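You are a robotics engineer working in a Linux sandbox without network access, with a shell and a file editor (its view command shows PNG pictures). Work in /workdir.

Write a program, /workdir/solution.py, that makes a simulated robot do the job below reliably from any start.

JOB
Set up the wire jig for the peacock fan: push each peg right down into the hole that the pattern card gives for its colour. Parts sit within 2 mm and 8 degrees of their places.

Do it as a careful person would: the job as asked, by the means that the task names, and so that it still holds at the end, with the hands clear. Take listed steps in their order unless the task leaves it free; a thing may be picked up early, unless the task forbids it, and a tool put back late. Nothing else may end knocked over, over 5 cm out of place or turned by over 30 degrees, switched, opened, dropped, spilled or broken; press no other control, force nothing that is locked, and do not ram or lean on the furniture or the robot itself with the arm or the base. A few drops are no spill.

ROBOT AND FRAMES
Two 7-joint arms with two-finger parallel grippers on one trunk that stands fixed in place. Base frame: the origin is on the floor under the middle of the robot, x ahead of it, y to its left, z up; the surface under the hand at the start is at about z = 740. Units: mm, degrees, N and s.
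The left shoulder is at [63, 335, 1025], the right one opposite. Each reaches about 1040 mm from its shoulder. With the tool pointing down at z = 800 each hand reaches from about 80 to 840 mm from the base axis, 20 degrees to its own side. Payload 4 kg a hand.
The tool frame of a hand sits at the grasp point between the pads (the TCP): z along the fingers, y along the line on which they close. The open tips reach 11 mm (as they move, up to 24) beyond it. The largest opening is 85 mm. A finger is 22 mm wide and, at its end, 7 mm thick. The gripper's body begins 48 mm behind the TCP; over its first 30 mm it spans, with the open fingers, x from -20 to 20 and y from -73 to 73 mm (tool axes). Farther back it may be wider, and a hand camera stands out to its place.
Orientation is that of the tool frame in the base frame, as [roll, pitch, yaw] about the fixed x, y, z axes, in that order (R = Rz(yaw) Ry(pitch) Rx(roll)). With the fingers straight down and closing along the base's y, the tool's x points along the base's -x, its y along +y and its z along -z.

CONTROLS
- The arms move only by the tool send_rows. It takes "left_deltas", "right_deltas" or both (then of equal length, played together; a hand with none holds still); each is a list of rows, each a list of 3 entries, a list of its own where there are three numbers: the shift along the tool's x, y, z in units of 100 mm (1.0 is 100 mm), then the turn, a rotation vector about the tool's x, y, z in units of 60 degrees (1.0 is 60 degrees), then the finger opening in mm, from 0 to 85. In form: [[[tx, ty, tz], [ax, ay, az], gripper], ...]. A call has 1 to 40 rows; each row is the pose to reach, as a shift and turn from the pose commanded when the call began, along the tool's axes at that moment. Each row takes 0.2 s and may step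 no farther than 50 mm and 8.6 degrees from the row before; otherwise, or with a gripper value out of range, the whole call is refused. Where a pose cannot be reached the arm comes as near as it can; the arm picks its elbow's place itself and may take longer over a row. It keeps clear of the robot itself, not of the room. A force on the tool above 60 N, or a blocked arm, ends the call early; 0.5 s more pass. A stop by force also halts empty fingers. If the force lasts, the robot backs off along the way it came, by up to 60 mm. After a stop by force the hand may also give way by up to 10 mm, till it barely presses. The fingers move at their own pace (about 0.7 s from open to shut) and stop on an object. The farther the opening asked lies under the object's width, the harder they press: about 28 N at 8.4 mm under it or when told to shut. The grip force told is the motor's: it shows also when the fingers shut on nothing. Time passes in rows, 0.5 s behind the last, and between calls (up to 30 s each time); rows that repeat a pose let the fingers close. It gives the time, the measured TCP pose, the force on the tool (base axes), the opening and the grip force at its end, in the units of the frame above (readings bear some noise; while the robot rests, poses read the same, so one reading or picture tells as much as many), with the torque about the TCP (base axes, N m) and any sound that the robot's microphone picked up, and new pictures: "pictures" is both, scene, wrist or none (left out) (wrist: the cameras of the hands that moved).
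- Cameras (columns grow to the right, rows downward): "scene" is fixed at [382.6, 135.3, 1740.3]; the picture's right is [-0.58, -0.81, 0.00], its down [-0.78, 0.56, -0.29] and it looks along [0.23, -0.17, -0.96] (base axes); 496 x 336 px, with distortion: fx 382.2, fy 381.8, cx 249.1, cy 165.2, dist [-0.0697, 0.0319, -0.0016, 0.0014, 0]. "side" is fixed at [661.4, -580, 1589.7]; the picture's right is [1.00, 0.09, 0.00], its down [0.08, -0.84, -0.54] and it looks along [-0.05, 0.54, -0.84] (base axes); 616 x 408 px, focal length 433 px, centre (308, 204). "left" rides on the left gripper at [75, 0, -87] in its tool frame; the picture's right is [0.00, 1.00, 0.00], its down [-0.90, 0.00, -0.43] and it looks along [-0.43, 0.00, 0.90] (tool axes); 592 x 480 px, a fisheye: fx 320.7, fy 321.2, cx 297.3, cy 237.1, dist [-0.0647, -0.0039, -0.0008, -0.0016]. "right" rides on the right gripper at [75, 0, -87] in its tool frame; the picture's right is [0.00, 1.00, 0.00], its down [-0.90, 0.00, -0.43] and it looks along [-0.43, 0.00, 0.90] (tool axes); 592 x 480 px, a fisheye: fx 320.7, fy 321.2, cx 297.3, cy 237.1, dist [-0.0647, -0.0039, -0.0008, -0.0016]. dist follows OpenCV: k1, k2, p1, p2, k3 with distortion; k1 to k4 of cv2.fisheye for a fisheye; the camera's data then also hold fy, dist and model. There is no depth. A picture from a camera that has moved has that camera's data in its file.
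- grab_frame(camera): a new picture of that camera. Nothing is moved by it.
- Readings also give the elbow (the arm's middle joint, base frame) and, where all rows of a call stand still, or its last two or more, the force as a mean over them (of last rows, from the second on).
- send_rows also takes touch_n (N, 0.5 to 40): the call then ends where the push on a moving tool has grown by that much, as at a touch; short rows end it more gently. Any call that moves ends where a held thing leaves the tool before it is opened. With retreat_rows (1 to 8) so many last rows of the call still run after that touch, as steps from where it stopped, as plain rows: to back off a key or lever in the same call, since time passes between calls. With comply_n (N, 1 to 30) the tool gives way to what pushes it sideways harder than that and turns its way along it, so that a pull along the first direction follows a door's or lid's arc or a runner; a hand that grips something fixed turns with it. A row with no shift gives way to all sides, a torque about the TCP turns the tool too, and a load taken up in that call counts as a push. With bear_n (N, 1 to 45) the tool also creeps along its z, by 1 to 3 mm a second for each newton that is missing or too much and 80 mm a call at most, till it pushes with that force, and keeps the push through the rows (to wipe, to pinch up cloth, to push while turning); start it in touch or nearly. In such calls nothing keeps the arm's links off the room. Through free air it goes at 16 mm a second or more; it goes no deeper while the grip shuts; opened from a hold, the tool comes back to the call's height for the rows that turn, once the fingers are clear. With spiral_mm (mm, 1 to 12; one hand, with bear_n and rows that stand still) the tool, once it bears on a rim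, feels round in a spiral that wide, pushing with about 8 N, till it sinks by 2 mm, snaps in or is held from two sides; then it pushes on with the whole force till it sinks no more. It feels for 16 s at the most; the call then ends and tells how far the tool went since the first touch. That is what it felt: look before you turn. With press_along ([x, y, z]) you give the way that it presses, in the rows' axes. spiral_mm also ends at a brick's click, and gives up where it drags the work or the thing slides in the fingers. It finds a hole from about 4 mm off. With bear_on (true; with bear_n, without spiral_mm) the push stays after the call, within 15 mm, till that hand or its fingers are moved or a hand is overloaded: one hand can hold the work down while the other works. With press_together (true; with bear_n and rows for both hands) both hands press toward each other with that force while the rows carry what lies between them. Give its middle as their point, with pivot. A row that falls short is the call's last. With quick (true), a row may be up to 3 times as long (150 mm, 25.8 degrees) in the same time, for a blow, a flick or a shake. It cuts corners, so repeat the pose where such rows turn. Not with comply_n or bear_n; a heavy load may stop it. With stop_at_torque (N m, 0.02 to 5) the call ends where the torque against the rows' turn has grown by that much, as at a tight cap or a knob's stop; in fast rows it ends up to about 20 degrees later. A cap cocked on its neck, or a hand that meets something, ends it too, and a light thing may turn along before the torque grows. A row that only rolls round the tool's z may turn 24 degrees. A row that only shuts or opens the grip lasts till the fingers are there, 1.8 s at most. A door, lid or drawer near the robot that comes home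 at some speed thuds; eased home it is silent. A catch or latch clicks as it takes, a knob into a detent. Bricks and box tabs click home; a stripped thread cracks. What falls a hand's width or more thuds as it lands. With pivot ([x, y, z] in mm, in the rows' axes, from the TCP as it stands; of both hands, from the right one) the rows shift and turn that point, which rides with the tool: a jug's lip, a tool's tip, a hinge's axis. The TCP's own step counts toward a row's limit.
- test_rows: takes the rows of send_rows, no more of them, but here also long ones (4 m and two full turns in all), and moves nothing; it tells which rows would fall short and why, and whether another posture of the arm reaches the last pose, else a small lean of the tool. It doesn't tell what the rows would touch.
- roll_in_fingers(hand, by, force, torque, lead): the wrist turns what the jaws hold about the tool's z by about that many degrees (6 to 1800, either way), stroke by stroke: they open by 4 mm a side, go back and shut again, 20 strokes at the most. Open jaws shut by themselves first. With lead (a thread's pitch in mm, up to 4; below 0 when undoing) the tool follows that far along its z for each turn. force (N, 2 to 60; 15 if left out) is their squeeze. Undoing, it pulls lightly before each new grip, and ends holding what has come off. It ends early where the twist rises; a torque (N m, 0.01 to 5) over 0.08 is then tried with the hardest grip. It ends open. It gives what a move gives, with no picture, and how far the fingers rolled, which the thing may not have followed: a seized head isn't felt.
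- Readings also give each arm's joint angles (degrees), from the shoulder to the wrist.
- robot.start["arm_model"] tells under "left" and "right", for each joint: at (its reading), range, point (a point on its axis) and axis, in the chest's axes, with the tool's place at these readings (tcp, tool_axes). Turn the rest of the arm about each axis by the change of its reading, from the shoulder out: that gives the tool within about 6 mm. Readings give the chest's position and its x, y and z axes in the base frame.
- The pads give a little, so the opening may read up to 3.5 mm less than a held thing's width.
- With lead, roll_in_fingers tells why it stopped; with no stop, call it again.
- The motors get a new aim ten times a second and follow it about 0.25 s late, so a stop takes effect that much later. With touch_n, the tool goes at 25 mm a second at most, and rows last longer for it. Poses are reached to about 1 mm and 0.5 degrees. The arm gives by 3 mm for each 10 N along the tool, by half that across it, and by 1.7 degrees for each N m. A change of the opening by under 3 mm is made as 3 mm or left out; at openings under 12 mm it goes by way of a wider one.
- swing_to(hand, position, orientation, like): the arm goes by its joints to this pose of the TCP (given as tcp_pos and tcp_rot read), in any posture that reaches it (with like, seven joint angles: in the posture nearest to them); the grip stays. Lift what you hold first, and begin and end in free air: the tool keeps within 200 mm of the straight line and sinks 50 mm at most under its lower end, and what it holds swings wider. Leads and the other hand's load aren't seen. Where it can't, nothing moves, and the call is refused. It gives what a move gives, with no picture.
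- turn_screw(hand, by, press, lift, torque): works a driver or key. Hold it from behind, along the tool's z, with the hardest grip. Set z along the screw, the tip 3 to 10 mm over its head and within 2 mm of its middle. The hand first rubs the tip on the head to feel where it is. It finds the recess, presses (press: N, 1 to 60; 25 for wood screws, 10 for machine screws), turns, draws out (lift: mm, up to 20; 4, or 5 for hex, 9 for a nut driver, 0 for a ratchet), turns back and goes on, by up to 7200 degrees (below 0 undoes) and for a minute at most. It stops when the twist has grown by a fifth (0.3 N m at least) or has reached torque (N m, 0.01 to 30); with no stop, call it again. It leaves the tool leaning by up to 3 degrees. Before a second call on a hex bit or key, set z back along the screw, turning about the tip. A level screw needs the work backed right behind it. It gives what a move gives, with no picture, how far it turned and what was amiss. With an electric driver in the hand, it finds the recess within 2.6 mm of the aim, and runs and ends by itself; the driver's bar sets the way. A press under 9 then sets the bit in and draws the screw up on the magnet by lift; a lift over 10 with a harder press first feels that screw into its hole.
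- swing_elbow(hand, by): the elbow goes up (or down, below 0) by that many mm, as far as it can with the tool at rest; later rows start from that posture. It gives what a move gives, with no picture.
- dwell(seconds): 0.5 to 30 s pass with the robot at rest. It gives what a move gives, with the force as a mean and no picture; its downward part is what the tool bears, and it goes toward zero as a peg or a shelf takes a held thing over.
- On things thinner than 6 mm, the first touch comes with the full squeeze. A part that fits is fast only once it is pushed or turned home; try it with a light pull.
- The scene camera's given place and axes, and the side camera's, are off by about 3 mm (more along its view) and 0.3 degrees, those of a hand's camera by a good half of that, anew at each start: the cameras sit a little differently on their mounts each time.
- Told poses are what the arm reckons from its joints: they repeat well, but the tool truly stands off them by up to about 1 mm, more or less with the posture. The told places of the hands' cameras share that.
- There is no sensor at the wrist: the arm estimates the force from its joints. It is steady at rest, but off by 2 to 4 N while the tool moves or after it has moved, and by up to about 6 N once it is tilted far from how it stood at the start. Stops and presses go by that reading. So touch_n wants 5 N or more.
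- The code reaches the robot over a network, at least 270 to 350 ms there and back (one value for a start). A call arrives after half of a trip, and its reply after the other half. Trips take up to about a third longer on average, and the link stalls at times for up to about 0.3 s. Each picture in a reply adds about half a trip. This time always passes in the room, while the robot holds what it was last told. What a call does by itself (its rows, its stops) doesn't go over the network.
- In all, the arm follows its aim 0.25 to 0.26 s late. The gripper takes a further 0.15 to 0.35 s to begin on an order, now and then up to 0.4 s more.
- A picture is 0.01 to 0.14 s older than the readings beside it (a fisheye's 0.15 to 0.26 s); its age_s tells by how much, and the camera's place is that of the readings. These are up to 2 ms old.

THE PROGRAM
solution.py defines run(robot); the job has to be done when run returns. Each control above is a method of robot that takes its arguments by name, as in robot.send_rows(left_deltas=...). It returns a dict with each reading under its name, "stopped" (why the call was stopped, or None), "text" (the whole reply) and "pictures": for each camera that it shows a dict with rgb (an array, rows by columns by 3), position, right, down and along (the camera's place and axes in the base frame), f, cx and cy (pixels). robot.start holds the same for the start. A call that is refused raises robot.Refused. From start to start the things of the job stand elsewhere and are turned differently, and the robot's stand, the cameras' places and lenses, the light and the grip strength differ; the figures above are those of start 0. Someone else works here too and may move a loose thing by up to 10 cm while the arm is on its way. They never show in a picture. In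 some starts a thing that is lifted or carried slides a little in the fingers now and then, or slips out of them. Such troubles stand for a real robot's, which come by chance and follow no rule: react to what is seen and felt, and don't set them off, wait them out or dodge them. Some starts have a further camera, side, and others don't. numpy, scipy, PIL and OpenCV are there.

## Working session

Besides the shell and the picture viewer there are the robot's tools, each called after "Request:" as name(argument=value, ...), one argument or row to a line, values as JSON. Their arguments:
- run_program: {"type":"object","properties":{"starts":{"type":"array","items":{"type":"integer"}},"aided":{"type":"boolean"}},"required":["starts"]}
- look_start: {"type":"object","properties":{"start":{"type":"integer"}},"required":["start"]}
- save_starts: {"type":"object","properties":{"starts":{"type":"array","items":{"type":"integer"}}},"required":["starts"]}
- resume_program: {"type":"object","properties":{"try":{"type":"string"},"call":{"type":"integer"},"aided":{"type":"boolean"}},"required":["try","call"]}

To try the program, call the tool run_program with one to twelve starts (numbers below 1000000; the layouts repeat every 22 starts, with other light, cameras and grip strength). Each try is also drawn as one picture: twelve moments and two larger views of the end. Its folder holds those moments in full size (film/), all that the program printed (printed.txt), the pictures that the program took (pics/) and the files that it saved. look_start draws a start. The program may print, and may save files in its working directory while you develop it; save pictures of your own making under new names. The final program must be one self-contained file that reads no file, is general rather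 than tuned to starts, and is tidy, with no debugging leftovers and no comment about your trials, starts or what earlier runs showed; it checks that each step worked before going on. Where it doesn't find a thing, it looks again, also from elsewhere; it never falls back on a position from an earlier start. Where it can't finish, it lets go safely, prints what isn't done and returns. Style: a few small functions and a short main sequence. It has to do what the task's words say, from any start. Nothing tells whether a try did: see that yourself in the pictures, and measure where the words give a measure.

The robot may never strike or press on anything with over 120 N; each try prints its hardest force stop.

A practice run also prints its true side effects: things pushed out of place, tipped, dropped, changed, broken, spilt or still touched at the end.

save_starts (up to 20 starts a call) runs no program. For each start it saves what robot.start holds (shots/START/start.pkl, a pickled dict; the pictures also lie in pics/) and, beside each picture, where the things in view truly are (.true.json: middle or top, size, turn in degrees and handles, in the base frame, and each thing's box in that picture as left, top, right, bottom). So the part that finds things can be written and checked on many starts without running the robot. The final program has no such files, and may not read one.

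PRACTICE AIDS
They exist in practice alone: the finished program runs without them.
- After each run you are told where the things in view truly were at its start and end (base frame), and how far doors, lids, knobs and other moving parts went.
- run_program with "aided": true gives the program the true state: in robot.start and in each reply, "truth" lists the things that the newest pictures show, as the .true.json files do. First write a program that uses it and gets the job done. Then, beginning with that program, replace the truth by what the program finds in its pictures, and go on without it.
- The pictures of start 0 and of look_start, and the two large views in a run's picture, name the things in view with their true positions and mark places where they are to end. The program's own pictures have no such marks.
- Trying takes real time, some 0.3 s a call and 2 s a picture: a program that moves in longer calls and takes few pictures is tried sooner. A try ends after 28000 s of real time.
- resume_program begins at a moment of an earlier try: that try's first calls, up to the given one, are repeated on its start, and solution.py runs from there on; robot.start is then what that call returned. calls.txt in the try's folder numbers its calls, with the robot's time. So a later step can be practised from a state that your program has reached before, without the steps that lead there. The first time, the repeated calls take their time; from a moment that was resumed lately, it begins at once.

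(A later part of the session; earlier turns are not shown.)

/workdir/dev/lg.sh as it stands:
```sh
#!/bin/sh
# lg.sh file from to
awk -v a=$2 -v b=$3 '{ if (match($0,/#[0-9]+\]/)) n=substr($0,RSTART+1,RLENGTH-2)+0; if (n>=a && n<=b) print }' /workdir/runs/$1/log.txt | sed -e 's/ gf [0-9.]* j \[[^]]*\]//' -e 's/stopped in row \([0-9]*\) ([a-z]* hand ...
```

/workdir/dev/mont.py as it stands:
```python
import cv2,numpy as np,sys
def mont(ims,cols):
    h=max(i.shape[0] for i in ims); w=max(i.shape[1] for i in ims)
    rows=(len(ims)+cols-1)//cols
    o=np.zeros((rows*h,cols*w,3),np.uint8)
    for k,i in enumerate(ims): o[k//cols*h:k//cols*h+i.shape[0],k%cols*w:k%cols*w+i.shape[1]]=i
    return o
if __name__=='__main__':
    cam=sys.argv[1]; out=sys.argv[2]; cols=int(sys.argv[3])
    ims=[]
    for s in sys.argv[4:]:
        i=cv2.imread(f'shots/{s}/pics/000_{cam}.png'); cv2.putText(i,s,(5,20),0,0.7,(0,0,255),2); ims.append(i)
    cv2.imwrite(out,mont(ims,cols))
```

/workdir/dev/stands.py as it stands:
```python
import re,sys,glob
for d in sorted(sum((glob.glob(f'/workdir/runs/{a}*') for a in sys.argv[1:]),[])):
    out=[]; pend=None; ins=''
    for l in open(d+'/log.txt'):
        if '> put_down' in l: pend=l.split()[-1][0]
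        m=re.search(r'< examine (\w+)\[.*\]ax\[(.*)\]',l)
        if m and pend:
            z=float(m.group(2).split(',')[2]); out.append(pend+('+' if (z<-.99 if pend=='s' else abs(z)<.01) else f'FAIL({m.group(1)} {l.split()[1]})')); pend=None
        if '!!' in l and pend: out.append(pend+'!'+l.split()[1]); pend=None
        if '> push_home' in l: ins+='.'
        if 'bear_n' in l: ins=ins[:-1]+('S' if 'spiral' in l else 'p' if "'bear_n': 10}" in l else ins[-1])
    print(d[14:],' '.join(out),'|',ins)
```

Request:
run_program(
  starts=[43,48,50,51,52,53,55,46,44,45,47,49],
)

```text
start 43: the program ran to its end; ended at 952 s after 548 calls; force stops 0; side effects: none; picture: runs/012_start43/film.png
truly, at the start (base frame, mm): wire jig middle [685.0, 35.0, 747.0], turned -90.0 degrees; jig peg middle [685.0, 285.0, 762.0], turned 90.0 degrees; jig peg middle [702.0, 373.0, 756.0], turned -75.0 degrees; jig peg middle [741.0, 194.0, 756.0], turned -114.0 degrees; jig peg middle [695.0, -326.0, 747.0], turned -179.0 degrees; jig peg middle [630.0, -215.0, 762.0], turned 90.0 degrees; jig peg middle [630.0, 233.0, 762.0], turned 90.0 degrees; jig peg middle [770.0, 435.0, 751.0], turned -68.0 degrees; jig peg middle [740.0, -163.0, 762.0], turned 90.0 degrees; jig peg middle [685.0, -215.0, 762.0], turned 90.0 degrees; jig peg middle [630.0, -267.0, 762.0], turned 90.0 degrees; jig peg middle [740.0, 285.0, 762.0], turned 90.0 degrees; jig peg middle [685.0, 337.0, 762.0], turned 90.0 degrees; jig peg middle [637.0, -125.0, 756.0], turned 128.0 degrees; jig peg middle [740.0, -267.0, 762.0], turned 90.0 degrees; peg block middle [685.0, -215.0, 748.0], turned -90.0 degrees
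truly, at the end (base frame, mm): wire jig middle [685.0, 35.0, 747.0], turned -90.0 degrees; jig peg middle [663.0, 35.0, 760.0], turned 75.0 degrees; jig peg middle [685.0, 79.0, 760.0], turned -106.0 degrees; jig peg middle [707.0, 57.0, 760.0], turned -128.0 degrees; jig peg middle [707.0, 13.0, 760.0], turned 165.0 degrees; jig peg middle [685.0, -9.0, 760.0], turned 106.0 degrees; jig peg middle [729.0, 101.0, 760.0], turned 83.0 degrees; jig peg middle [685.0, 123.0, 760.0], turned 48.0 degrees; jig peg middle [751.0, 35.0, 760.0], turned 106.0 degrees; jig peg middle [685.0, -53.0, 760.0], turned 105.0 degrees; jig peg middle [729.0, -31.0, 760.0], turned 104.0 degrees; jig peg middle [619.0, 57.0, 760.0], turned 67.0 degrees; jig peg middle [641.0, 101.0, 760.0], turned 68.0 degrees; jig peg middle [641.0, -31.0, 760.0], turned 135.0 degrees; jig peg middle [619.0, 13.0, 760.0], turned 112.0 degrees; small basket middle [593.0, -490.0, 770.0], turned -90.0 degrees
Looking again: the peg slipped out.
Done: all 14 pegs are set.

start 48: the program ran to its end; ended at 926 s after 522 calls; force stops 0; side effects: none; picture: runs/012_start48/film.png
truly, at the start (base frame, mm): wire jig middle [685.0, -15.0, 747.0], turned -90.0 degrees; jig peg middle [685.0, 235.0, 762.0], turned 90.0 degrees; jig peg middle [690.0, 325.0, 756.0], turned -141.0 degrees; jig peg middle [727.0, 144.0, 756.0], turned -95.0 degrees; jig peg middle [697.0, -314.0, 762.0], turned 86.0 degrees; jig peg middle [646.0, -258.0, 762.0], turned 86.0 degrees; jig peg middle [629.0, 144.0, 756.0], turned 64.0 degrees; jig peg middle [740.0, 287.0, 762.0], turned 90.0 degrees; jig peg middle [731.0, -163.0, 751.0], turned -179.0 degrees; jig peg middle [701.0, -262.0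, 762.0], turned 86.0 degrees; jig peg middle [634.0, -366.0, 751.0], turned 174.0 degrees; jig peg middle [816.0, 249.0, 748.0], turned 91.0 degrees; jig peg middle [685.0, 287.0, 762.0], turned 90.0 degrees; jig peg middle [650.0, -207.0, 762.0], turned 86.0 degrees; jig peg middle [752.0, -318.0, 762.0], turned 86.0 degrees; peg block middle [685.0, 235.0, 748.0], turned -90.0 degrees
truly, at the end (base frame, mm): wire jig middle [685.0, -15.0, 747.0], turned -90.0 degrees; jig peg middle [663.0, -15.0, 760.0], turned 68.0 degrees; jig peg middle [685.0, 29.0, 760.0], turned 166.0 degrees; jig peg middle [707.0, 8.0, 760.0], turned -110.0 degrees; jig peg middle [707.0, -36.0, 760.0], turned 107.0 degrees; jig peg middle [685.0, -58.0, 760.0], turned 101.0 degrees; jig peg middle [729.0, 52.0, 760.0], turned 57.0 degrees; jig peg middle [685.0, 73.0, 760.0], turned 75.0 degrees; jig peg middle [751.0, -14.0, 760.0], turned 128.0 degrees; jig peg middle [729.0, -80.0, 760.0], turned 101.0 degrees; jig peg middle [685.0, -102.0, 760.0], turned -31.0 degrees; jig peg middle [619.0, 7.0, 760.0], turned -3.0 degrees; jig peg middle [641.0, 52.0, 760.0], turned 75.0 degrees; jig peg middle [641.0, -81.0, 760.0], turned 86.0 degrees; jig peg middle [619.0, -37.0, 760.0], turned 116.0 degrees; small basket middle [593.0, -540.0, 770.0], turned -90.0 degrees
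Done: all 14 pegs are set.

start 50: the program ran to its end; ended at 981 s after 570 calls; force stops 0; side effects: none; picture: runs/012_start50/film.png
truly, at the start (base frame, mm): wire jig middle [635.0, -15.0, 747.0], turned -90.0 degrees; jig peg middle [632.0, 216.0, 762.0], turned 95.0 degrees; jig peg middle [573.0, 263.0, 762.0], turned 95.0 degrees; jig peg middle [692.0, 169.0, 762.0], turned 95.0 degrees; jig peg middle [635.0, -317.0, 762.0], turned 90.0 degrees; jig peg middle [580.0, -265.0, 762.0], turned 90.0 degrees; jig peg middle [582.0, 159.0, 762.0], turned 95.0 degrees; jig peg middle [682.0, 273.0, 762.0], turned 95.0 degrees; jig peg middle [687.0, -150.0, 751.0], turned 179.0 degrees; jig peg middle [635.0, -265.0, 762.0], turned 90.0 degrees; jig peg middle [509.0, -298.0, 751.0], turned -34.0 degrees; jig peg middle [687.0, 221.0, 762.0], turned 95.0 degrees; jig peg middle [651.0, 325.0, 749.0], turned 6.0 degrees; jig peg middle [580.0, -213.0, 762.0], turned 90.0 degrees; jig peg middle [739.0, -382.0, 748.0], turned -152.0 degrees; peg block middle [635.0, -265.0, 748.0], turned -90.0 degrees
truly, at the end (base frame, mm): wire jig middle [635.0, -15.0, 747.0], turned -90.0 degrees; jig peg middle [613.0, -15.0, 760.0], turned 80.0 degrees; jig peg middle [635.0, 29.0, 760.0], turned 72.0 degrees; jig peg middle [657.0, 7.0, 760.0], turned 81.0 degrees; jig peg middle [657.0, -37.0, 760.0], turned 120.0 degrees; jig peg middle [635.0, -59.0, 760.0], turned 105.0 degrees; jig peg middle [679.0, 51.0, 760.0], turned 88.0 degrees; jig peg middle [635.0, 73.0, 760.0], turned 79.0 degrees; jig peg middle [701.0, -15.0, 760.0], turned -140.0 degrees; jig peg middle [679.0, -81.0, 760.0], turned 104.0 degrees; jig peg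 middle [635.0, -103.0, 760.0], turned 118.0 degrees; jig peg middle [591.0, 51.0, 760.0], turned 73.0 degrees; jig peg middle [569.0, 7.0, 760.0], turned -92.0 degrees; jig peg middle [591.0, -81.0, 760.0], turned 98.0 degrees; jig peg middle [569.0, -37.0, 760.0], turned -72.0 degrees; peg block middle [635.0, -264.0, 748.0], turned -90.0 degrees
Done: all 14 pegs are set.

start 51: the program ran to its end; ended at 1175 s after 639 calls; force stops 0; side effects: none; picture: runs/012_start51/film.png
truly, at the start (base frame, mm): wire jig middle [685.0, -15.0, 747.0], turned -90.0 degrees; jig peg middle [690.0, 214.0, 762.0], turned 96.0 degrees; jig peg middle [584.0, 275.0, 747.0], turned 97.0 degrees; jig peg middle [750.0, 167.0, 762.0], turned 96.0 degrees; jig peg middle [685.0, -317.0, 762.0], turned 90.0 degrees; jig peg middle [630.0, -265.0, 762.0], turned 90.0 degrees; jig peg middle [640.0, 157.0, 762.0], turned 96.0 degrees; jig peg middle [799.0, 254.0, 751.0], turned -85.0 degrees; jig peg middle [791.0, -221.0, 751.0], turned -91.0 degrees; jig peg middle [685.0, -265.0, 762.0], turned 90.0 degrees; jig peg middle [630.0, -317.0, 762.0], turned 90.0 degrees; jig peg middle [745.0, 219.0, 762.0], turned 96.0 degrees; jig peg middle [678.0, 321.0, 756.0], turned -96.0 degrees; jig peg middle [593.0, -187.0, 756.0], turned 22.0 degrees; jig peg middle [785.0, -386.0, 749.0], turned 1.0 degrees; peg block middle [690.0, 214.0, 748.0], turned -84.0 degrees
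truly, at the end (base frame, mm): wire jig middle [685.0, -15.0, 747.0], turned -90.0 degrees; jig peg middle [663.0, -15.0, 760.0], turned 73.0 degrees; jig peg middle [707.0, 7.0, 760.0], turned 161.0 degrees; jig peg middle [685.0, 29.0, 760.0], turned 90.0 degrees; jig peg middle [707.0, -37.0, 760.0], turned 112.0 degrees; jig peg middle [685.0, -59.0, 760.0], turned 105.0 degrees; jig peg middle [729.0, 51.0, 760.0], turned -81.0 degrees; jig peg middle [685.0, 73.0, 760.0], turned 159.0 degrees; jig peg middle [751.0, -15.0, 760.0], turned -40.0 degrees; jig peg middle [685.0, -103.0, 760.0], turned 105.0 degrees; jig peg middle [729.0, -81.0, 760.0], turned 112.0 degrees; jig peg middle [619.0, 7.0, 760.0], turned 73.0 degrees; jig peg middle [641.0, 51.0, 760.0], turned -119.0 degrees; jig peg middle [641.0, -81.0, 760.0], turned 29.0 degrees; jig peg middle [619.0, -37.0, 760.0], turned 170.0 degrees; small basket middle [593.0, -540.0, 770.0], turned -90.0 degrees
Looking again: the peg slipped out.
Done: all 14 pegs are set.

start 52: the program ran to its end; ended at 1314 s after 709 calls; force stops 0; side effects: none; picture: runs/012_start52/film.png
truly, at the start (base frame, mm): wire jig middle [697.0, 47.0, 747.0], turned 104.0 degrees; jig peg middle [695.0, 287.0, 762.0], turned 86.0 degrees; jig peg middle [591.0, 344.0, 747.0], turned 87.0 degrees; jig peg middle [746.0, 231.0, 762.0], turned 86.0 degrees; jig peg middle [703.0, -305.0, 756.0], turned 32.0 degrees; jig peg middle [630.0, -215.0, 762.0], turned 90.0 degrees; jig peg middle [636.0, 239.0, 762.0], turned 86.0 degrees; jig peg middle [754.0, 334.0, 762.0], turned 86.0 degrees; jig peg middle [799.0, -150.0, 751.0], turned 91.0 degrees; jig peg middle [685.0, -215.0,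 762.0], turned 90.0 degrees; jig peg middle [554.0, -290.0, 751.0], turned -88.0 degrees; jig peg middle [750.0, 282.0, 762.0], turned 86.0 degrees; jig peg middle [703.0, 392.0, 748.0], turned 3.0 degrees; jig peg middle [631.0, -124.0, 756.0], turned -126.0 degrees; jig peg middle [792.0, -236.0, 748.0], turned -90.0 degrees; peg block middle [695.0, 287.0, 748.0], turned -94.0 degrees
truly, at the end (base frame, mm): wire jig middle [697.0, 47.0, 747.0], turned 104.0 degrees; jig peg middle [719.0, 53.0, 760.0], turned 71.0 degrees; jig peg middle [670.0, 64.0, 760.0], turned -105.0 degrees; jig peg middle [687.0, 90.0, 760.0], turned 71.0 degrees; jig peg middle [681.0, 21.0, 760.0], turned 24.0 degrees; jig peg middle [708.0, 5.0, 760.0], turned 106.0 degrees; jig peg middle [676.0, 133.0, 760.0], turned 78.0 degrees; jig peg middle [638.0, 101.0, 760.0], turned 62.0 degrees; jig peg middle [633.0, 32.0, 760.0], turned 130.0 degrees; jig peg middle [718.0, -38.0, 760.0], turned 105.0 degrees; jig peg middle [670.0, -27.0, 760.0], turned 58.0 degrees; jig peg middle [724.0, 122.0, 760.0], turned 80.0 degrees; jig peg middle [756.0, 84.0, 760.0], turned -124.0 degrees; jig peg middle [756.0, -6.0, 760.0], turned 64.0 degrees; jig peg middle [767.0, 42.0, 760.0], turned -66.0 degrees; small basket middle [593.0, -490.0, 770.0], turned -90.0 degrees
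Looking again: the blue peg does not stand in C5.
Looking again: the fingers missed the purple peg.
Done: all 14 pegs are set.

start 53: the program ran to its end; ended at 1131 s after 639 calls; force stops 0; side effects: none; picture: runs/012_start53/film.png
truly, at the start (base frame, mm): wire jig middle [685.0, -15.0, 747.0], turned -90.0 degrees; jig peg middle [691.0, 220.0, 762.0], turned 95.0 degrees; jig peg middle [626.0, 326.0, 756.0], turned 158.0 degrees; jig peg middle [750.0, 173.0, 762.0], turned 95.0 degrees; jig peg middle [691.0, -354.0, 756.0], turned 145.0 degrees; jig peg middle [630.0, -265.0, 762.0], turned 90.0 degrees; jig peg middle [640.0, 163.0, 762.0], turned 95.0 degrees; jig peg middle [741.0, 276.0, 762.0], turned 95.0 degrees; jig peg middle [805.0, -209.0, 751.0], turned 84.0 degrees; jig peg middle [685.0, -265.0, 762.0], turned 90.0 degrees; jig peg middle [592.0, -292.0, 756.0], turned 174.0 degrees; jig peg middle [746.0, 225.0, 762.0], turned 95.0 degrees; jig peg middle [686.0, 272.0, 762.0], turned 95.0 degrees; jig peg middle [578.0, -197.0, 748.0], turned -90.0 degrees; jig peg middle [783.0, -308.0, 748.0], turned 97.0 degrees; peg block middle [691.0, 220.0, 748.0], turned -85.0 degrees
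truly, at the end (base frame, mm): wire jig middle [685.0, -15.0, 747.0], turned -90.0 degrees; jig peg middle [663.0, -15.0, 760.0], turned 72.0 degrees; jig peg middle [685.0, 29.0, 760.0], turned 135.0 degrees; jig peg middle [707.0, 7.0, 760.0], turned 80.0 degrees; jig peg middle [707.0, -37.0, 760.0], turned 168.0 degrees; jig peg middle [685.0, -58.0, 760.0], turned 105.0 degrees; jig peg middle [729.0, 51.0, 760.0], turned 87.0 degrees; jig peg middle [685.0, 74.0, 760.0], turned 72.0 degrees; jig peg middle [751.0, -15.0, 760.0], turned 146.0 degrees; jig peg middle [685.0, -102.0, 760.0], turned 97.0 degrees; jig peg middle [729.0, -81.0, 760.0], turned -164.0 degrees; jig peg middle [619.0, 8.0, 760.0], turned 72.0 degrees; jig peg middle [641.0, 51.0, 760.0], turned 80.0 degrees; jig peg middle [641.0, -81.0, 760.0], turned 71.0 degrees; jig peg middle [619.0, -37.0, 760.0], turned 133.0 degrees; small basket middle [593.0, -540.0, 770.0], turned -90.0 degrees
Looking again: the peg slipped out.
Done: all 14 pegs are set.

start 55: the program ran to its end; ended at 1263 s after 697 calls; force stops 0; side effects: none; picture: runs/012_start55/film.png
truly, at the start (base frame, mm): wire jig middle [617.0, 23.0, 747.0], turned -153.0 degrees; jig peg middle [648.0, 300.0, 762.0], turned 94.0 degrees; jig peg middle [589.0, 348.0, 762.0], turned 94.0 degrees; jig peg middle [707.0, 253.0, 762.0], turned 94.0 degrees; jig peg middle [651.0, -304.0, 756.0], turned -75.0 degrees; jig peg middle [580.0, -215.0, 762.0], turned 90.0 degrees; jig peg middle [597.0, 245.0, 762.0], turned 94.0 degrees; jig peg middle [761.0, 352.0, 751.0], turned 145.0 degrees; jig peg middle [690.0, -163.0, 762.0], turned 90.0 degrees; jig peg middle [635.0, -215.0, 762.0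], turned 90.0 degrees; jig peg middle [574.0, -344.0, 751.0], turned -180.0 degrees; jig peg middle [703.0, 305.0, 762.0], turned 94.0 degrees; jig peg middle [644.0, 352.0, 762.0], turned 94.0 degrees; jig peg middle [537.0, -186.0, 748.0], turned 92.0 degrees; jig peg middle [692.0, -334.0, 748.0], turned 172.0 degrees; peg block middle [648.0, 300.0, 748.0], turned -86.0 degrees
truly, at the end (base frame, mm): wire jig middle [617.0, 23.0, 747.0], turned -153.0 degrees; jig peg middle [607.0, 43.0, 760.0], turned 65.0 degrees; jig peg middle [656.0, 43.0, 760.0], turned 72.0 degrees; jig peg middle [647.0, 14.0, 760.0], turned 19.0 degrees; jig peg middle [578.0, 3.0, 760.0], turned -67.0 degrees; jig peg middle [608.0, -7.0, 760.0], turned 106.0 degrees; jig peg middle [696.0, 63.0, 760.0], turned 79.0 degrees; jig peg middle [696.0, 14.0, 760.0], turned 12.0 degrees; jig peg middle [578.0, -46.0, 760.0], turned 106.0 degrees; jig peg middle [647.0, -36.0, 760.0], turned 106.0 degrees; jig peg middle [539.0, -17.0, 760.0], turned 46.0 degrees; jig peg middle [607.0, 92.0, 760.0], turned 64.0 degrees; jig peg middle [656.0, 92.0, 760.0], turned 72.0 degrees; jig peg middle [538.0, 33.0, 760.0], turned -100.0 degrees; jig peg middle [567.0, 72.0, 760.0], turned -152.0 degrees; small basket middle [543.0, -490.0, 770.0], turned -90.0 degrees
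Looking again: the teal peg is no longer where it was.
Done: all 14 pegs are set.

start 46: the program ran to its end; ended at 1067 s after 591 calls; force stops 0; side effects: none; picture: runs/012_start46/film.png
truly, at the start (base frame, mm): wire jig middle [596.0, -65.0, 747.0], turned 4.0 degrees; jig peg middle [635.0, 185.0, 762.0], turned 90.0 degrees; jig peg middle [542.0, 226.0, 756.0], turned -35.0 degrees; jig peg middle [663.0, 96.0, 756.0], turned 83.0 degrees; jig peg middle [635.0, -367.0, 762.0], turned 90.0 degrees; jig peg middle [580.0, -315.0, 762.0], turned 90.0 degrees; jig peg middle [580.0, 133.0, 762.0], turned 90.0 degrees; jig peg middle [711.0, 276.0, 756.0], turned -146.0 degrees; jig peg middle [703.0, -182.0, 751.0], turned 6.0 degrees; jig peg middle [635.0, -315.0, 762.0], turned 90.0 degrees; jig peg middle [485.0, -394.0, 756.0], turned 10.0 degrees; jig peg middle [690.0, 185.0, 762.0], turned 90.0 degrees; jig peg middle [650.0, 313.0, 748.0], turned 174.0 degrees; jig peg middle [570.0, -191.0, 748.0], turned -179.0 degrees; jig peg middle [729.0, -396.0, 756.0], turned 143.0 degrees; peg block middle [635.0, 185.0, 748.0], turned -90.0 degrees
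truly, at the end (base frame, mm): wire jig middle [596.0, -65.0, 747.0], turned 4.0 degrees; jig peg middle [598.0, -86.0, 760.0], turned 68.0 degrees; jig peg middle [617.0, -41.0, 760.0], turned -65.0 degrees; jig peg middle [640.0, -61.0, 760.0], turned 67.0 degrees; jig peg middle [573.0, -44.0, 760.0], turned 121.0 degrees; jig peg middle [552.0, -68.0, 760.0], turned 120.0 degrees; jig peg middle [659.0, -16.0, 760.0], turned 83.0 degrees; jig peg middle [591.0, 1.0, 760.0], turned -168.0 degrees; jig peg middle [527.0, -26.0, 760.0], turned -139.0 degrees; jig peg middle [684.0, -58.0, 760.0], turned 113.0 degrees; jig peg middle [508.0, -71.0, 760.0], turned 146.0 degrees; jig peg middle [665.0, -103.0, 760.0], turned 67.0 degrees; jig peg middle [623.0, -129.0, 760.0], turned 135.0 degrees; jig peg middle [534.0, -113.0, 760.0], turned 86.0 degrees; jig peg middle [579.0, -132.0, 760.0], turned 174.0 degrees; teal t-shirt middle [577.0, 481.0, 766.0], its own corners (two of the hem, then the upper outer ends) [[554.0, 536.0, 746.0], [601.0, 510.0, 742.0], [543.0, 471.0, 741.0], [723.0, 482.0, 747.0]], the middle of its top edge [615.0, 441.0, 742.0], 20% lying open
Done: all 14 pegs are set.

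start 44: the program ran to its end; ended at 958 s after 560 calls; force stops 0; side effects: none; picture: runs/012_start44/film.png
truly, at the start (base frame, mm): wire jig middle [685.0, -15.0, 747.0], turned -90.0 degrees; jig peg middle [717.0, 250.0, 762.0], turned 102.0 degrees; jig peg middle [595.0, 251.0, 756.0], turned -127.0 degrees; jig peg middle [731.0, 148.0, 756.0], turned -116.0 degrees; jig peg middle [683.0, -316.0, 762.0], turned 90.0 degrees; jig peg middle [628.0, -264.0, 762.0], turned 90.0 degrees; jig peg middle [616.0, 145.0, 756.0], turned 138.0 degrees; jig peg middle [760.0, 312.0, 762.0], turned 102.0 degrees; jig peg middle [762.0, -159.0, 751.0], turned -179.0 degrees; jig peg middle [683.0, -264.0, 762.0], turned 90.0 degrees; jig peg middle [632.0, -389.0, 751.0], turned -179.0 degrees; jig peg middle [771.0, 261.0, 762.0], turned 102.0 degrees; jig peg middle [706.0, 301.0, 762.0], turned 102.0 degrees; jig peg middle [628.0, -212.0, 762.0], turned 90.0 degrees; jig peg middle [743.0, -355.0, 756.0], turned 139.0 degrees; peg block middle [717.0, 250.0, 748.0], turned -78.0 degrees
truly, at the end (base frame, mm): wire jig middle [685.0, -15.0, 747.0], turned -90.0 degrees; jig peg middle [663.0, -15.0, 760.0], turned 79.0 degrees; jig peg middle [685.0, 29.0, 760.0], turned -104.0 degrees; jig peg middle [707.0, 7.0, 760.0], turned -116.0 degrees; jig peg middle [707.0, -37.0, 760.0], turned 112.0 degrees; jig peg middle [685.0, -59.0, 760.0], turned 105.0 degrees; jig peg middle [729.0, 51.0, 760.0], turned 138.0 degrees; jig peg middle [685.0, 73.0, 760.0], turned 72.0 degrees; jig peg middle [751.0, -15.0, 760.0], turned 156.0 degrees; jig peg middle [729.0, -81.0, 760.0], turned 104.0 degrees; jig peg middle [685.0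, -103.0, 760.0], turned -101.0 degrees; jig peg middle [619.0, 7.0, 760.0], turned 78.0 degrees; jig peg middle [641.0, 51.0, 760.0], turned 79.0 degrees; jig peg middle [641.0, -81.0, 760.0], turned 97.0 degrees; jig peg middle [619.0, -37.0, 760.0], turned 168.0 degrees; small basket middle [593.0, -540.0, 770.0], turned -90.0 degrees
Looking again: the peg slipped out.
Done: all 14 pegs are set.

start 45: the program ran to its end; ended at 997 s after 567 calls; force stops 0; side effects: none; picture: runs/012_start45/film.png
truly, at the start (base frame, mm): wire jig middle [643.0, -73.0, 747.0], turned -179.0 degrees; jig peg middle [633.0, 170.0, 762.0], turned 85.0 degrees; jig peg middle [574.0, 272.0, 756.0], turned -134.0 degrees; jig peg middle [747.0, 111.0, 747.0], turned 87.0 degrees; jig peg middle [618.0, -405.0, 756.0], turned -34.0 degrees; jig peg middle [580.0, -315.0, 762.0], turned 90.0 degrees; jig peg middle [574.0, 124.0, 762.0], turned 85.0 degrees; jig peg middle [711.0, 278.0, 751.0], turned 175.0 degrees; jig peg middle [705.0, -187.0, 751.0], turned 180.0 degrees; jig peg middle [635.0, -315.0, 762.0], turned 90.0 degrees; jig peg middle [525.0, -380.0, 751.0], turned -93.0 degrees; jig peg middle [688.0, 166.0, 762.0], turned 85.0 degrees; jig peg middle [644.0, 277.0, 756.0], turned -29.0 degrees; jig peg middle [544.0, -263.0, 756.0], turned 107.0 degrees; jig peg middle [690.0, -367.0, 762.0], turned 90.0 degrees; peg block middle [633.0, 170.0, 748.0], turned -95.0 degrees
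truly, at the end (base frame, mm): wire jig middle [643.0, -73.0, 747.0], turned -179.0 degrees; jig peg middle [643.0, -51.0, 760.0], turned 70.0 degrees; jig peg middle [687.0, -72.0, 760.0], turned -157.0 degrees; jig peg middle [599.0, -73.0, 760.0], turned 38.0 degrees; jig peg middle [622.0, -95.0, 760.0], turned -34.0 degrees; jig peg middle [665.0, -94.0, 760.0], turned 112.0 degrees; jig peg middle [731.0, -71.0, 760.0], turned 77.0 degrees; jig peg middle [710.0, -116.0, 760.0], turned 38.0 degrees; jig peg middle [555.0, -74.0, 760.0], turned 131.0 degrees; jig peg middle [644.0, -138.0, 760.0], turned 105.0 degrees; jig peg middle [578.0, -117.0, 760.0], turned -139.0 degrees; jig peg middle [664.0, -6.0, 760.0], turned 70.0 degrees; jig peg middle [709.0, -28.0, 760.0], turned -58.0 degrees; jig peg middle [620.0, -7.0, 760.0], turned 130.0 degrees; jig peg middle [576.0, -30.0, 760.0], turned 120.0 degrees; teal t-shirt middle [577.0, 481.0, 766.0], its own corners (two of the hem, then the upper outer ends) [[554.0, 536.0, 746.0], [601.0, 510.0, 742.0], [543.0, 471.0, 741.0], [723.0, 482.0, 747.0]], the middle of its top edge [615.0, 441.0, 742.0], 20% lying open
Done: all 14 pegs are set.

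start 47: the program ran to its end; ended at 1034 s after 562 calls; force stops 0; side effects: none; picture: runs/012_start47/film.png
truly, at the start (base frame, mm): wire jig middle [635.0, 85.0, 747.0], turned -90.0 degrees; jig peg middle [635.0, 335.0, 762.0], turned 90.0 degrees; jig peg middle [580.0, 387.0, 762.0], turned 90.0 degrees; jig peg middle [681.0, 235.0, 747.0], turned 8.0 degrees; jig peg middle [638.0, -214.0, 762.0], turned 85.0 degrees; jig peg middle [543.0, -179.0, 756.0], turned 136.0 degrees; jig peg middle [580.0, 283.0, 762.0], turned 90.0 degrees; jig peg middle [690.0, 387.0, 762.0], turned 90.0 degrees; jig peg middle [702.0, -116.0, 762.0], turned 85.0 degrees; jig peg middle [643.0, -163.0, 762.0], turned 85.0 degrees; jig peg middle [583.0, -209.0, 762.0], turned 85.0 degrees; jig peg middle [690.0, 335.0, 762.0], turned 90.0 degrees; jig peg middle [571.0, 431.0, 748.0], turned 5.0 degrees; jig peg middle [587.0, -61.0, 748.0], turned -174.0 degrees; jig peg middle [700.0, -286.0, 748.0], turned -14.0 degrees; peg block middle [635.0, 335.0, 748.0], turned -90.0 degrees
truly, at the end (base frame, mm): wire jig middle [635.0, 85.0, 747.0], turned -90.0 degrees; jig peg middle [613.0, 85.0, 760.0], turned 68.0 degrees; jig peg middle [635.0, 129.0, 760.0], turned 60.0 degrees; jig peg middle [657.0, 107.0, 760.0], turned 161.0 degrees; jig peg middle [657.0, 63.0, 760.0], turned 107.0 degrees; jig peg middle [635.0, 41.0, 760.0], turned 150.0 degrees; jig peg middle [679.0, 151.0, 760.0], turned 83.0 degrees; jig peg middle [635.0, 173.0, 760.0], turned 68.0 degrees; jig peg middle [701.0, 85.0, 760.0], turned 94.0 degrees; jig peg middle [635.0, -3.0, 760.0], turned 99.0 degrees; jig peg middle [679.0, 19.0, 760.0], turned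 99.0 degrees; jig peg middle [591.0, 151.0, 760.0], turned 68.0 degrees; jig peg middle [569.0, 107.0, 760.0], turned -127.0 degrees; jig peg middle [591.0, 19.0, 760.0], turned 45.0 degrees; jig peg middle [569.0, 63.0, 760.0], turned 152.0 degrees; small basket middle [543.0, -440.0, 770.0], turned -90.0 degrees
Done: all 14 pegs are set.

start 49: the program ran to its end; ended at 861 s after 496 calls; force stops 0; side effects: none; picture: runs/012_start49/film.png
truly, at the start (base frame, mm): wire jig middle [685.0, -15.0, 747.0], turned -90.0 degrees; jig peg middle [685.0, 235.0, 762.0], turned 90.0 degrees; jig peg middle [593.0, 262.0, 756.0], turned -163.0 degrees; jig peg middle [740.0, 183.0, 762.0], turned 90.0 degrees; jig peg middle [714.0, -351.0, 762.0], turned 87.0 degrees; jig peg middle [662.0, -296.0, 762.0], turned 87.0 degrees; jig peg middle [618.0, 124.0, 756.0], turned 11.0 degrees; jig peg middle [825.0, 276.0, 751.0], turned -88.0 degrees; jig peg middle [767.0, -174.0, 756.0], turned -24.0 degrees; jig peg middle [717.0, -299.0, 762.0], turned 87.0 degrees; jig peg middle [659.0, -348.0, 762.0], turned 87.0 degrees; jig peg middle [740.0, 235.0, 762.0], turned 90.0 degrees; jig peg middle [685.0, 287.0, 762.0], turned 90.0 degrees; jig peg middle [665.0, -244.0, 762.0], turned 87.0 degrees; jig peg middle [769.0, -355.0, 762.0], turned 87.0 degrees; peg block middle [685.0, 235.0, 748.0], turned -90.0 degrees
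truly, at the end (base frame, mm): wire jig middle [685.0, -15.0, 747.0], turned -90.0 degrees; jig peg middle [663.0, -15.0, 760.0], turned 67.0 degrees; jig peg middle [685.0, 29.0, 760.0], turned -177.0 degrees; jig peg middle [707.0, 7.0, 760.0], turned 75.0 degrees; jig peg middle [707.0, -37.0, 760.0], turned 108.0 degrees; jig peg middle [685.0, -59.0, 760.0], turned 108.0 degrees; jig peg middle [729.0, 51.0, 760.0], turned -137.0 degrees; jig peg middle [685.0, 73.0, 760.0], turned -140.0 degrees; jig peg middle [751.0, -15.0, 760.0], turned -17.0 degrees; jig peg middle [685.0, -103.0, 760.0], turned 117.0 degrees; jig peg middle [729.0, -81.0, 760.0], turned 109.0 degrees; jig peg middle [619.0, 7.0, 760.0], turned 68.0 degrees; jig peg middle [641.0, 51.0, 760.0], turned 75.0 degrees; jig peg middle [641.0, -80.0, 760.0], turned 103.0 degrees; jig peg middle [619.0, -37.0, 760.0], turned 115.0 degrees; small basket middle [593.0, -540.0, 770.0], turned -90.0 degrees
Done: all 14 pegs are set.
```

```bash
cd /workdir && ls runs/012_start52 | head -30; cat runs/012_start52/printed.txt
```

```text
calls.txt
film
film.png
log.txt
meta.pkl
pics
pics.pkl
printed.txt
relief255.png
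relief405.png
relief44.png
relief709.png
solution.py
state_push_home_235.pkl
Looking again: the blue peg does not stand in C5.
Looking again: the fingers missed the purple peg.
Done: all 14 pegs are set.
```

View /workdir/runs/012_start52/film.png

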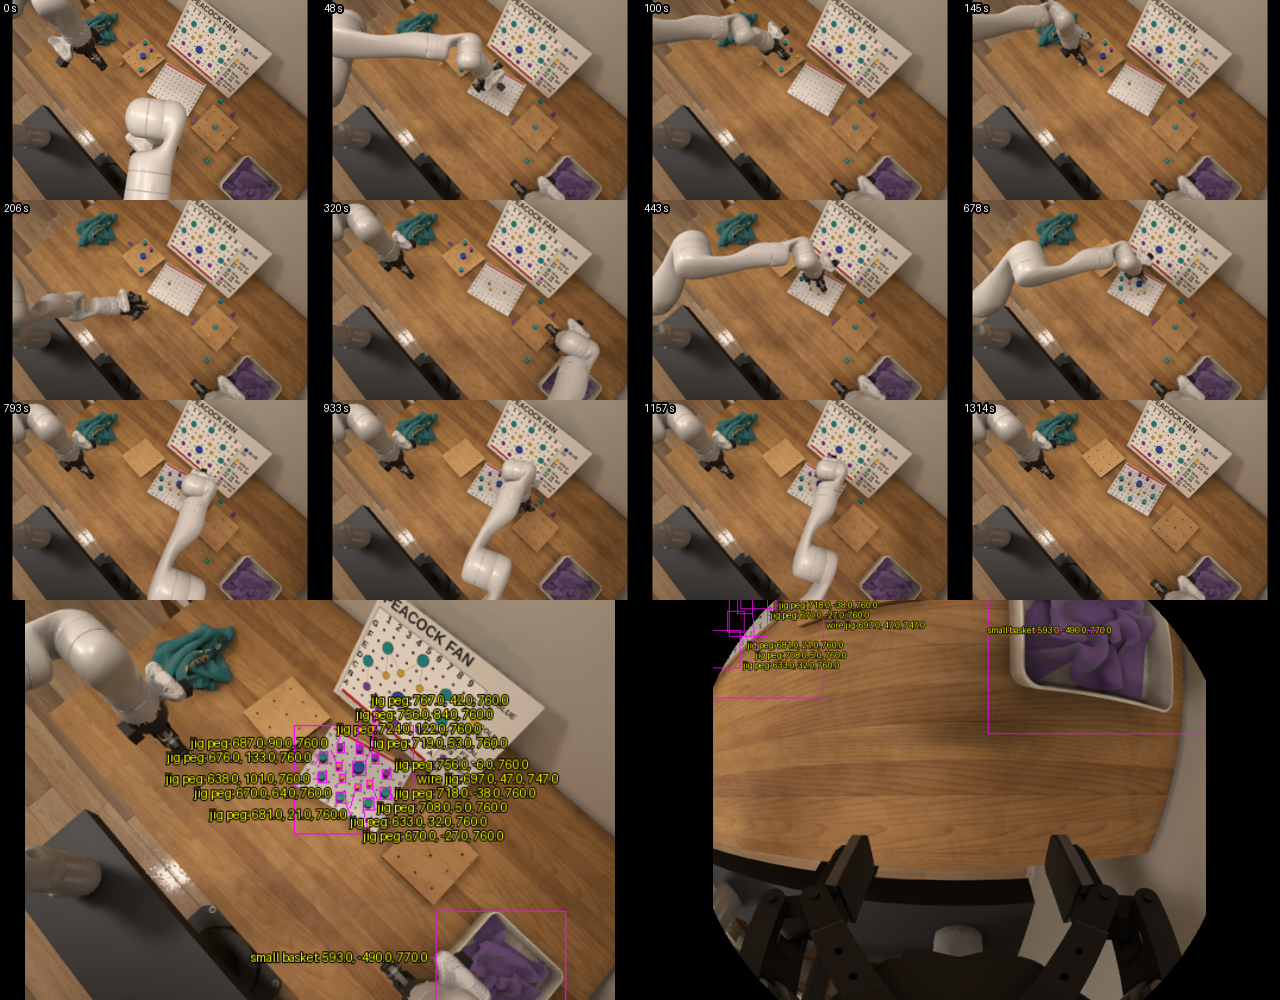

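```bash
cd /workdir && cat > dev/chk.py <<'EOF'
import sys,re,numpy as np
H={'blue':['C5'],'gold':'D3 E4 E6 D7'.split(),'teal':'D1 F2 G5 F8 D9'.split(),'purple':'B2 A4 A6 B8'.split()}
order=[c for c in H for _ in H[c]]
for line in sys.stdin:
    if not line.strip(): continue
    name,rest=line.split(':'); v=[float(x) for x in re.findall(r'-?\d+\.?\d*',rest)]
    c,t=complex(v[0],v[1]),np.exp(1j*np.radians(v[2])); P=np.array(v[3:]).reshape(-1,2); assert len(P)==14
    used=set(); worst=0
    for col,p in zip(order,P):
        d={h:abs(c+t*22*complex(int(h[1])-5,ord(h[0])-68)-complex(*p)) for h in H[col]}
        h=min(d,key=d.get); used.add(h); worst=max(worst,d[h])
    print(name,len(used),'holes, worst %.1f mm'%worst)
EOF
python3 dev/chk.py <<'EOF'
52: 697 47 104  719 53 670 64 687 90 681 21 708 5 676 133 638 101 633 32 718 -38 670 -27 724 122 756 84 756 -6 767 42
55: 617 23 -153  607 43 656 43 647 14 578 3 608 -7 696 63 696 14 578 -46 647 -36 539 -17 607 92 656 92 538 33 567 72
46: 596 -65 4  598 -86 617 -41 640 -61 573 -44 552 -68 659 -16 591 1 527 -26 684 -58 508 -71 665 -103 623 -129 534 -113 579 -132
45: 643 -73 -179  643 -51 687 -72 599 -73 622 -95 665 -94 731 -71 710 -116 555 -74 644 -138 578 -117 664 -6 709 -28 620 -7 576 -30
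EOF
grep -n "!! " runs/012_*/log.txt | cut -c1-160; dev/lg.sh 012_start52 222 236 220; timeout 60 python3 dev/stands.py 012 | tail -20
```

```text
52 14 holes, worst 1.0 mm
55 14 holes, worst 0.8 mm
46 14 holes, worst 1.3 mm
45 14 holes, worst 1.2 mm
runs/012_start43/log.txt:244:[294 #157]   !! travel Trouble('the peg slipped out')
runs/012_start43/log.txt:245:[294 #157] !! put_down Trouble('the peg slipped out')
runs/012_start44/log.txt:96:[119 #57]   !! travel Trouble('the peg slipped out')
runs/012_start44/log.txt:97:[119 #57] !! push_home Trouble('the peg slipped out')
runs/012_start51/log.txt:312:[387 #201] !! push_home Trouble('the peg slipped out')
runs/012_start52/log.txt:360:[443 #235] !! push_home Trouble('the blue peg does not stand in C5')
runs/012_start52/log.txt:588:[707 #383] !! take Trouble('the fingers missed the purple peg')
runs/012_start53/log.txt:817:[948 #535] !! take Trouble('the peg slipped out')
runs/012_start55/log.txt:841:[1018 #556] !! take Trouble('the teal peg is no longer where it was')
[420 #222] l 4 [690.8, 285.9, 801.7] -7.4/15.1/0.2 F [-2.0, -0.2, -1.7] w 29.4 
[422 #223] l 2 [691.0, 286.7, 841.8] -7.3/15.0/0.1 F [-2.1, -1.1, -1.8] w 29.4 
[422 #223] > push_home left 
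[424 #224] l 10 [658.3, 63.9, 839.8] -24.1/15.2/-0.1 F [-2.6, -0.8, -0.5] w 29.4 
[424 #225] pic 52 left
[424 #225] < find_jig Board((697+47.4j),103.7)
[424 #225] < choose_place Reach([714.2, 54.3, 784.1]@-22/15/0 op42 held blue[-0.6, 0.0, 19.6]ax[-0.26, 0.0, 0.97] peg blue[718.4, 52.6, 765.0]UPR)
[427 #226] l 3 [714.1, 54.4, 838.9] -22.7/15.0/-0.2 F [-2.5, -0.9, -0.1] w 29.4 
[428 #227] l 1 [714.9, 54.3, 825.3] -22.7/15.2/-0.1 F [-3.1, -2.1, -0.6] w 29.4 
[430 #228] l 7 {'touch_n': 7} [714.0, 54.0, 798.1] -22.7/15.1/-0.1 F [-2.8, -1.0, -0.2] w 29.4 
[433 #229] l 11 {'touch_n': 5} [714.7, 53.7, 784.8] -22.2/15.1/-0.1 F [-3.9, 0.2, 2.5] w 29.4 
[435 #230] l 4 {'bear_n': 20} [714.6, 53.7, 784.7] -22.2/15.5/0.0 F [-10.9, 3.2, 19.8] w 29.4 
[435 #230] > let_go left 42.0
[437 #231] l 3 [715.0, 53.2, 784.8] -22.2/15.4/0.0 F [-3.4, -0.3, -0.2] w 42.5 
[439 #232] l 3 [714.3, 54.3, 824.3] -22.3/14.9/0.2 F [-1.9, -0.9, -1.0] w 42.5 
[441 #233] l 1 [714.8, 53.9, 839.7] -22.2/15.3/0.0 F [-2.1, -1.3, -0.5] w 42.5 
[443 #234] l 3 [714.9, 53.9, 839.7] -22.2/15.3/0.0 F [-2.1, -1.3, -0.5] w 85.2 
[443 #235] pic 53 left
[443 #235] < find_again None
[443 #235] !! push_home Trouble('the blue peg does not stand in C5')
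[443 #235] > recover left 
[445 #236] l 1 [714.1, 54.2, 849.3] -22.2/15.3/0.0 F [-2.0, -1.4, 0.0] w 85.2 
[445 #236] > recover right 
[445 #236] > survey (left, right) (-22.981333293569335+19.283628290596184j)
012_start43 r+ s!#157] r+ s+ r+ s+ | ..S..S...pp.p.
012_start44 r+ s+ r+ s+ r+ s+ | .pp...p....p.SS
012_start45 r+ s+ r+ s+ r+ s+ r+ s+ | ....S.p.S.....
012_start46 r+ s+ r+ r+ s+ r+ s+ r+ s+ | ..SSS..p..S...
012_start47 r+ s+ r+ s+ r+ s+ r+ s+ | ......p.....S.
012_start48 r+ s+ r+ s+ r+ s+ | ..p......p..pp
012_start49 r+ s+ r+ s+ | SpS.p..S.SS..S
012_start50 r+ s+ r+ s+ r+ s+ r+ s+ | ..ppS.p...S..p
012_start51 r+ s+ r+ s+ r+ s+ r+ s+ r+ s+ | S.p...S........
012_start52 r+ s+ r+ s+ r+ s+ r+ s+ r+ s+ r+ s+ | .SS...S.SSSSSS
012_start53 r+ sFAIL(purple #361]) r+ s+ r+ sFAIL(purple #463]) r+ s+ r+ s+ | ...Sp....pSSSS
012_start55 r+ s+ r+ s+ r+ s+ r+ s+ r+ s+ | ..S.S...SS..p.
```

```bash
cd /workdir && cat dev/t_b.py dev/rv.py
```

```text
import sys; sys.path.insert(0,'/workdir/dev')
from t_sets import *
ims=[]
for name,n in (('011_start13',232),('011_start14',369),('011_start18',233),('011_start20',166)):
    R=Run(name); i=R.at(n); v=R.view(i); arm,room,_=state(f'/workdir/runs/{name}/state_push_home_{n}.pkl'); p=room.seat(22)
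    for b in v.blobs(['blue']):
        way=p.centre-b.eye; print(name,round(norm(np.cross(way,b.ray)),1),round(b.size*(way@b.ray),1),np.round(fit_body([b],p.axis[None],765)[0],2))
    ims.append(crop(v,p.centre,'blue',half=70,scale=3))
cv2.imwrite('/workdir/tmp/a.png',mont(ims,4))
import sys,pickle; sys.path.insert(0,'/workdir/dev')
from sol import *
import sol
from mont import mont
COL={30:'blue',22:'teal',17:'purple',14:'gold'}
def unplain(x):
    if isinstance(x,tuple) and len(x)==2 and isinstance(x[1],dict): return getattr(sol,x[0])(**x[1])
    if isinstance(x,list): return [unplain(v) for v in x]
    return x
class Run:
    def __init__(s,name):
        s.name=name; s.P=pickle.load(open(f'/workdir/runs/{name}/pics.pkl','rb')); s.M=pickle.load(open(f'/workdir/runs/{name}/meta.pkl','rb'))
    def view(s,i): return View(s.P[i][2],s.M[i]['mount'])
    def truth(s,i): return s.P[i][3]
    def meta(s,i): return {k:unplain(v) for k,v in s.M[i].items()}
    def at(s,n): return [i for i,p in enumerate(s.P) if p[0]==n][0]
class Fake: pass
def state(path):
    S=pickle.load(open(path,'rb')); rob=Fake(); rob.start=S['start']
    arm=Arm(rob,S['arm']['name'])
    for k,v in S['arm'].items(): setattr(arm,k,unplain(v))
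    R={k:unplain(v) for k,v in S['room'].items()}
    room=Room(R['card'],R['pattern'])
    for k,v in R.items(): setattr(room,k,v)
    room.clutter=np.unpackbits(S['clutter']).reshape(room.SHAPE)>0
    return arm,room,[unplain(a) for a in S['args']]
def crop(v,point,colour=None,half=28,scale=5,marks=()):
    x,y=v.pixels(np.array(point,float)).round().astype(int)
    img=np.pad(v.rgb,((half,half),(half,half),(0,0)))
    x=int(np.clip(x,0,591)); y=int(np.clip(y,0,479))
    c=cv2.resize(img[y:y+2*half,x:x+2*half],None,fx=scale,fy=scale,interpolation=cv2.INTER_CUBIC).clip(0,255).astype(np.uint8)[...,::-1].copy()
    if colour:
        m=cv2.resize(np.pad(v.scores[colour],half,constant_values=-1)[y:y+2*half,x:x+2*half],None,fx=scale,fy=scale)>0
        cs,_=cv2.findContours(m.astype(np.uint8),cv2.RETR_LIST,cv2.CHAIN_APPROX_NONE); cv2.drawContours(c,cs,-1,(0,0,255),1)
    for p in marks:
        u=(v.pixels(p)-(x-half,y-half)+.5)*scale-.5
        cv2.circle(c,tuple(u.round().astype(int)),1,(0,255,0),-1)
    return c
def true_peg(t):
    c=np.array(t['centre'],float); col=COL[t['size'][0]]
    if t['tilt']<3: return Peg(col,c+5*UP,-UP)
    if t['tilt']>177: return Peg(col,c-5*UP,UP)
```

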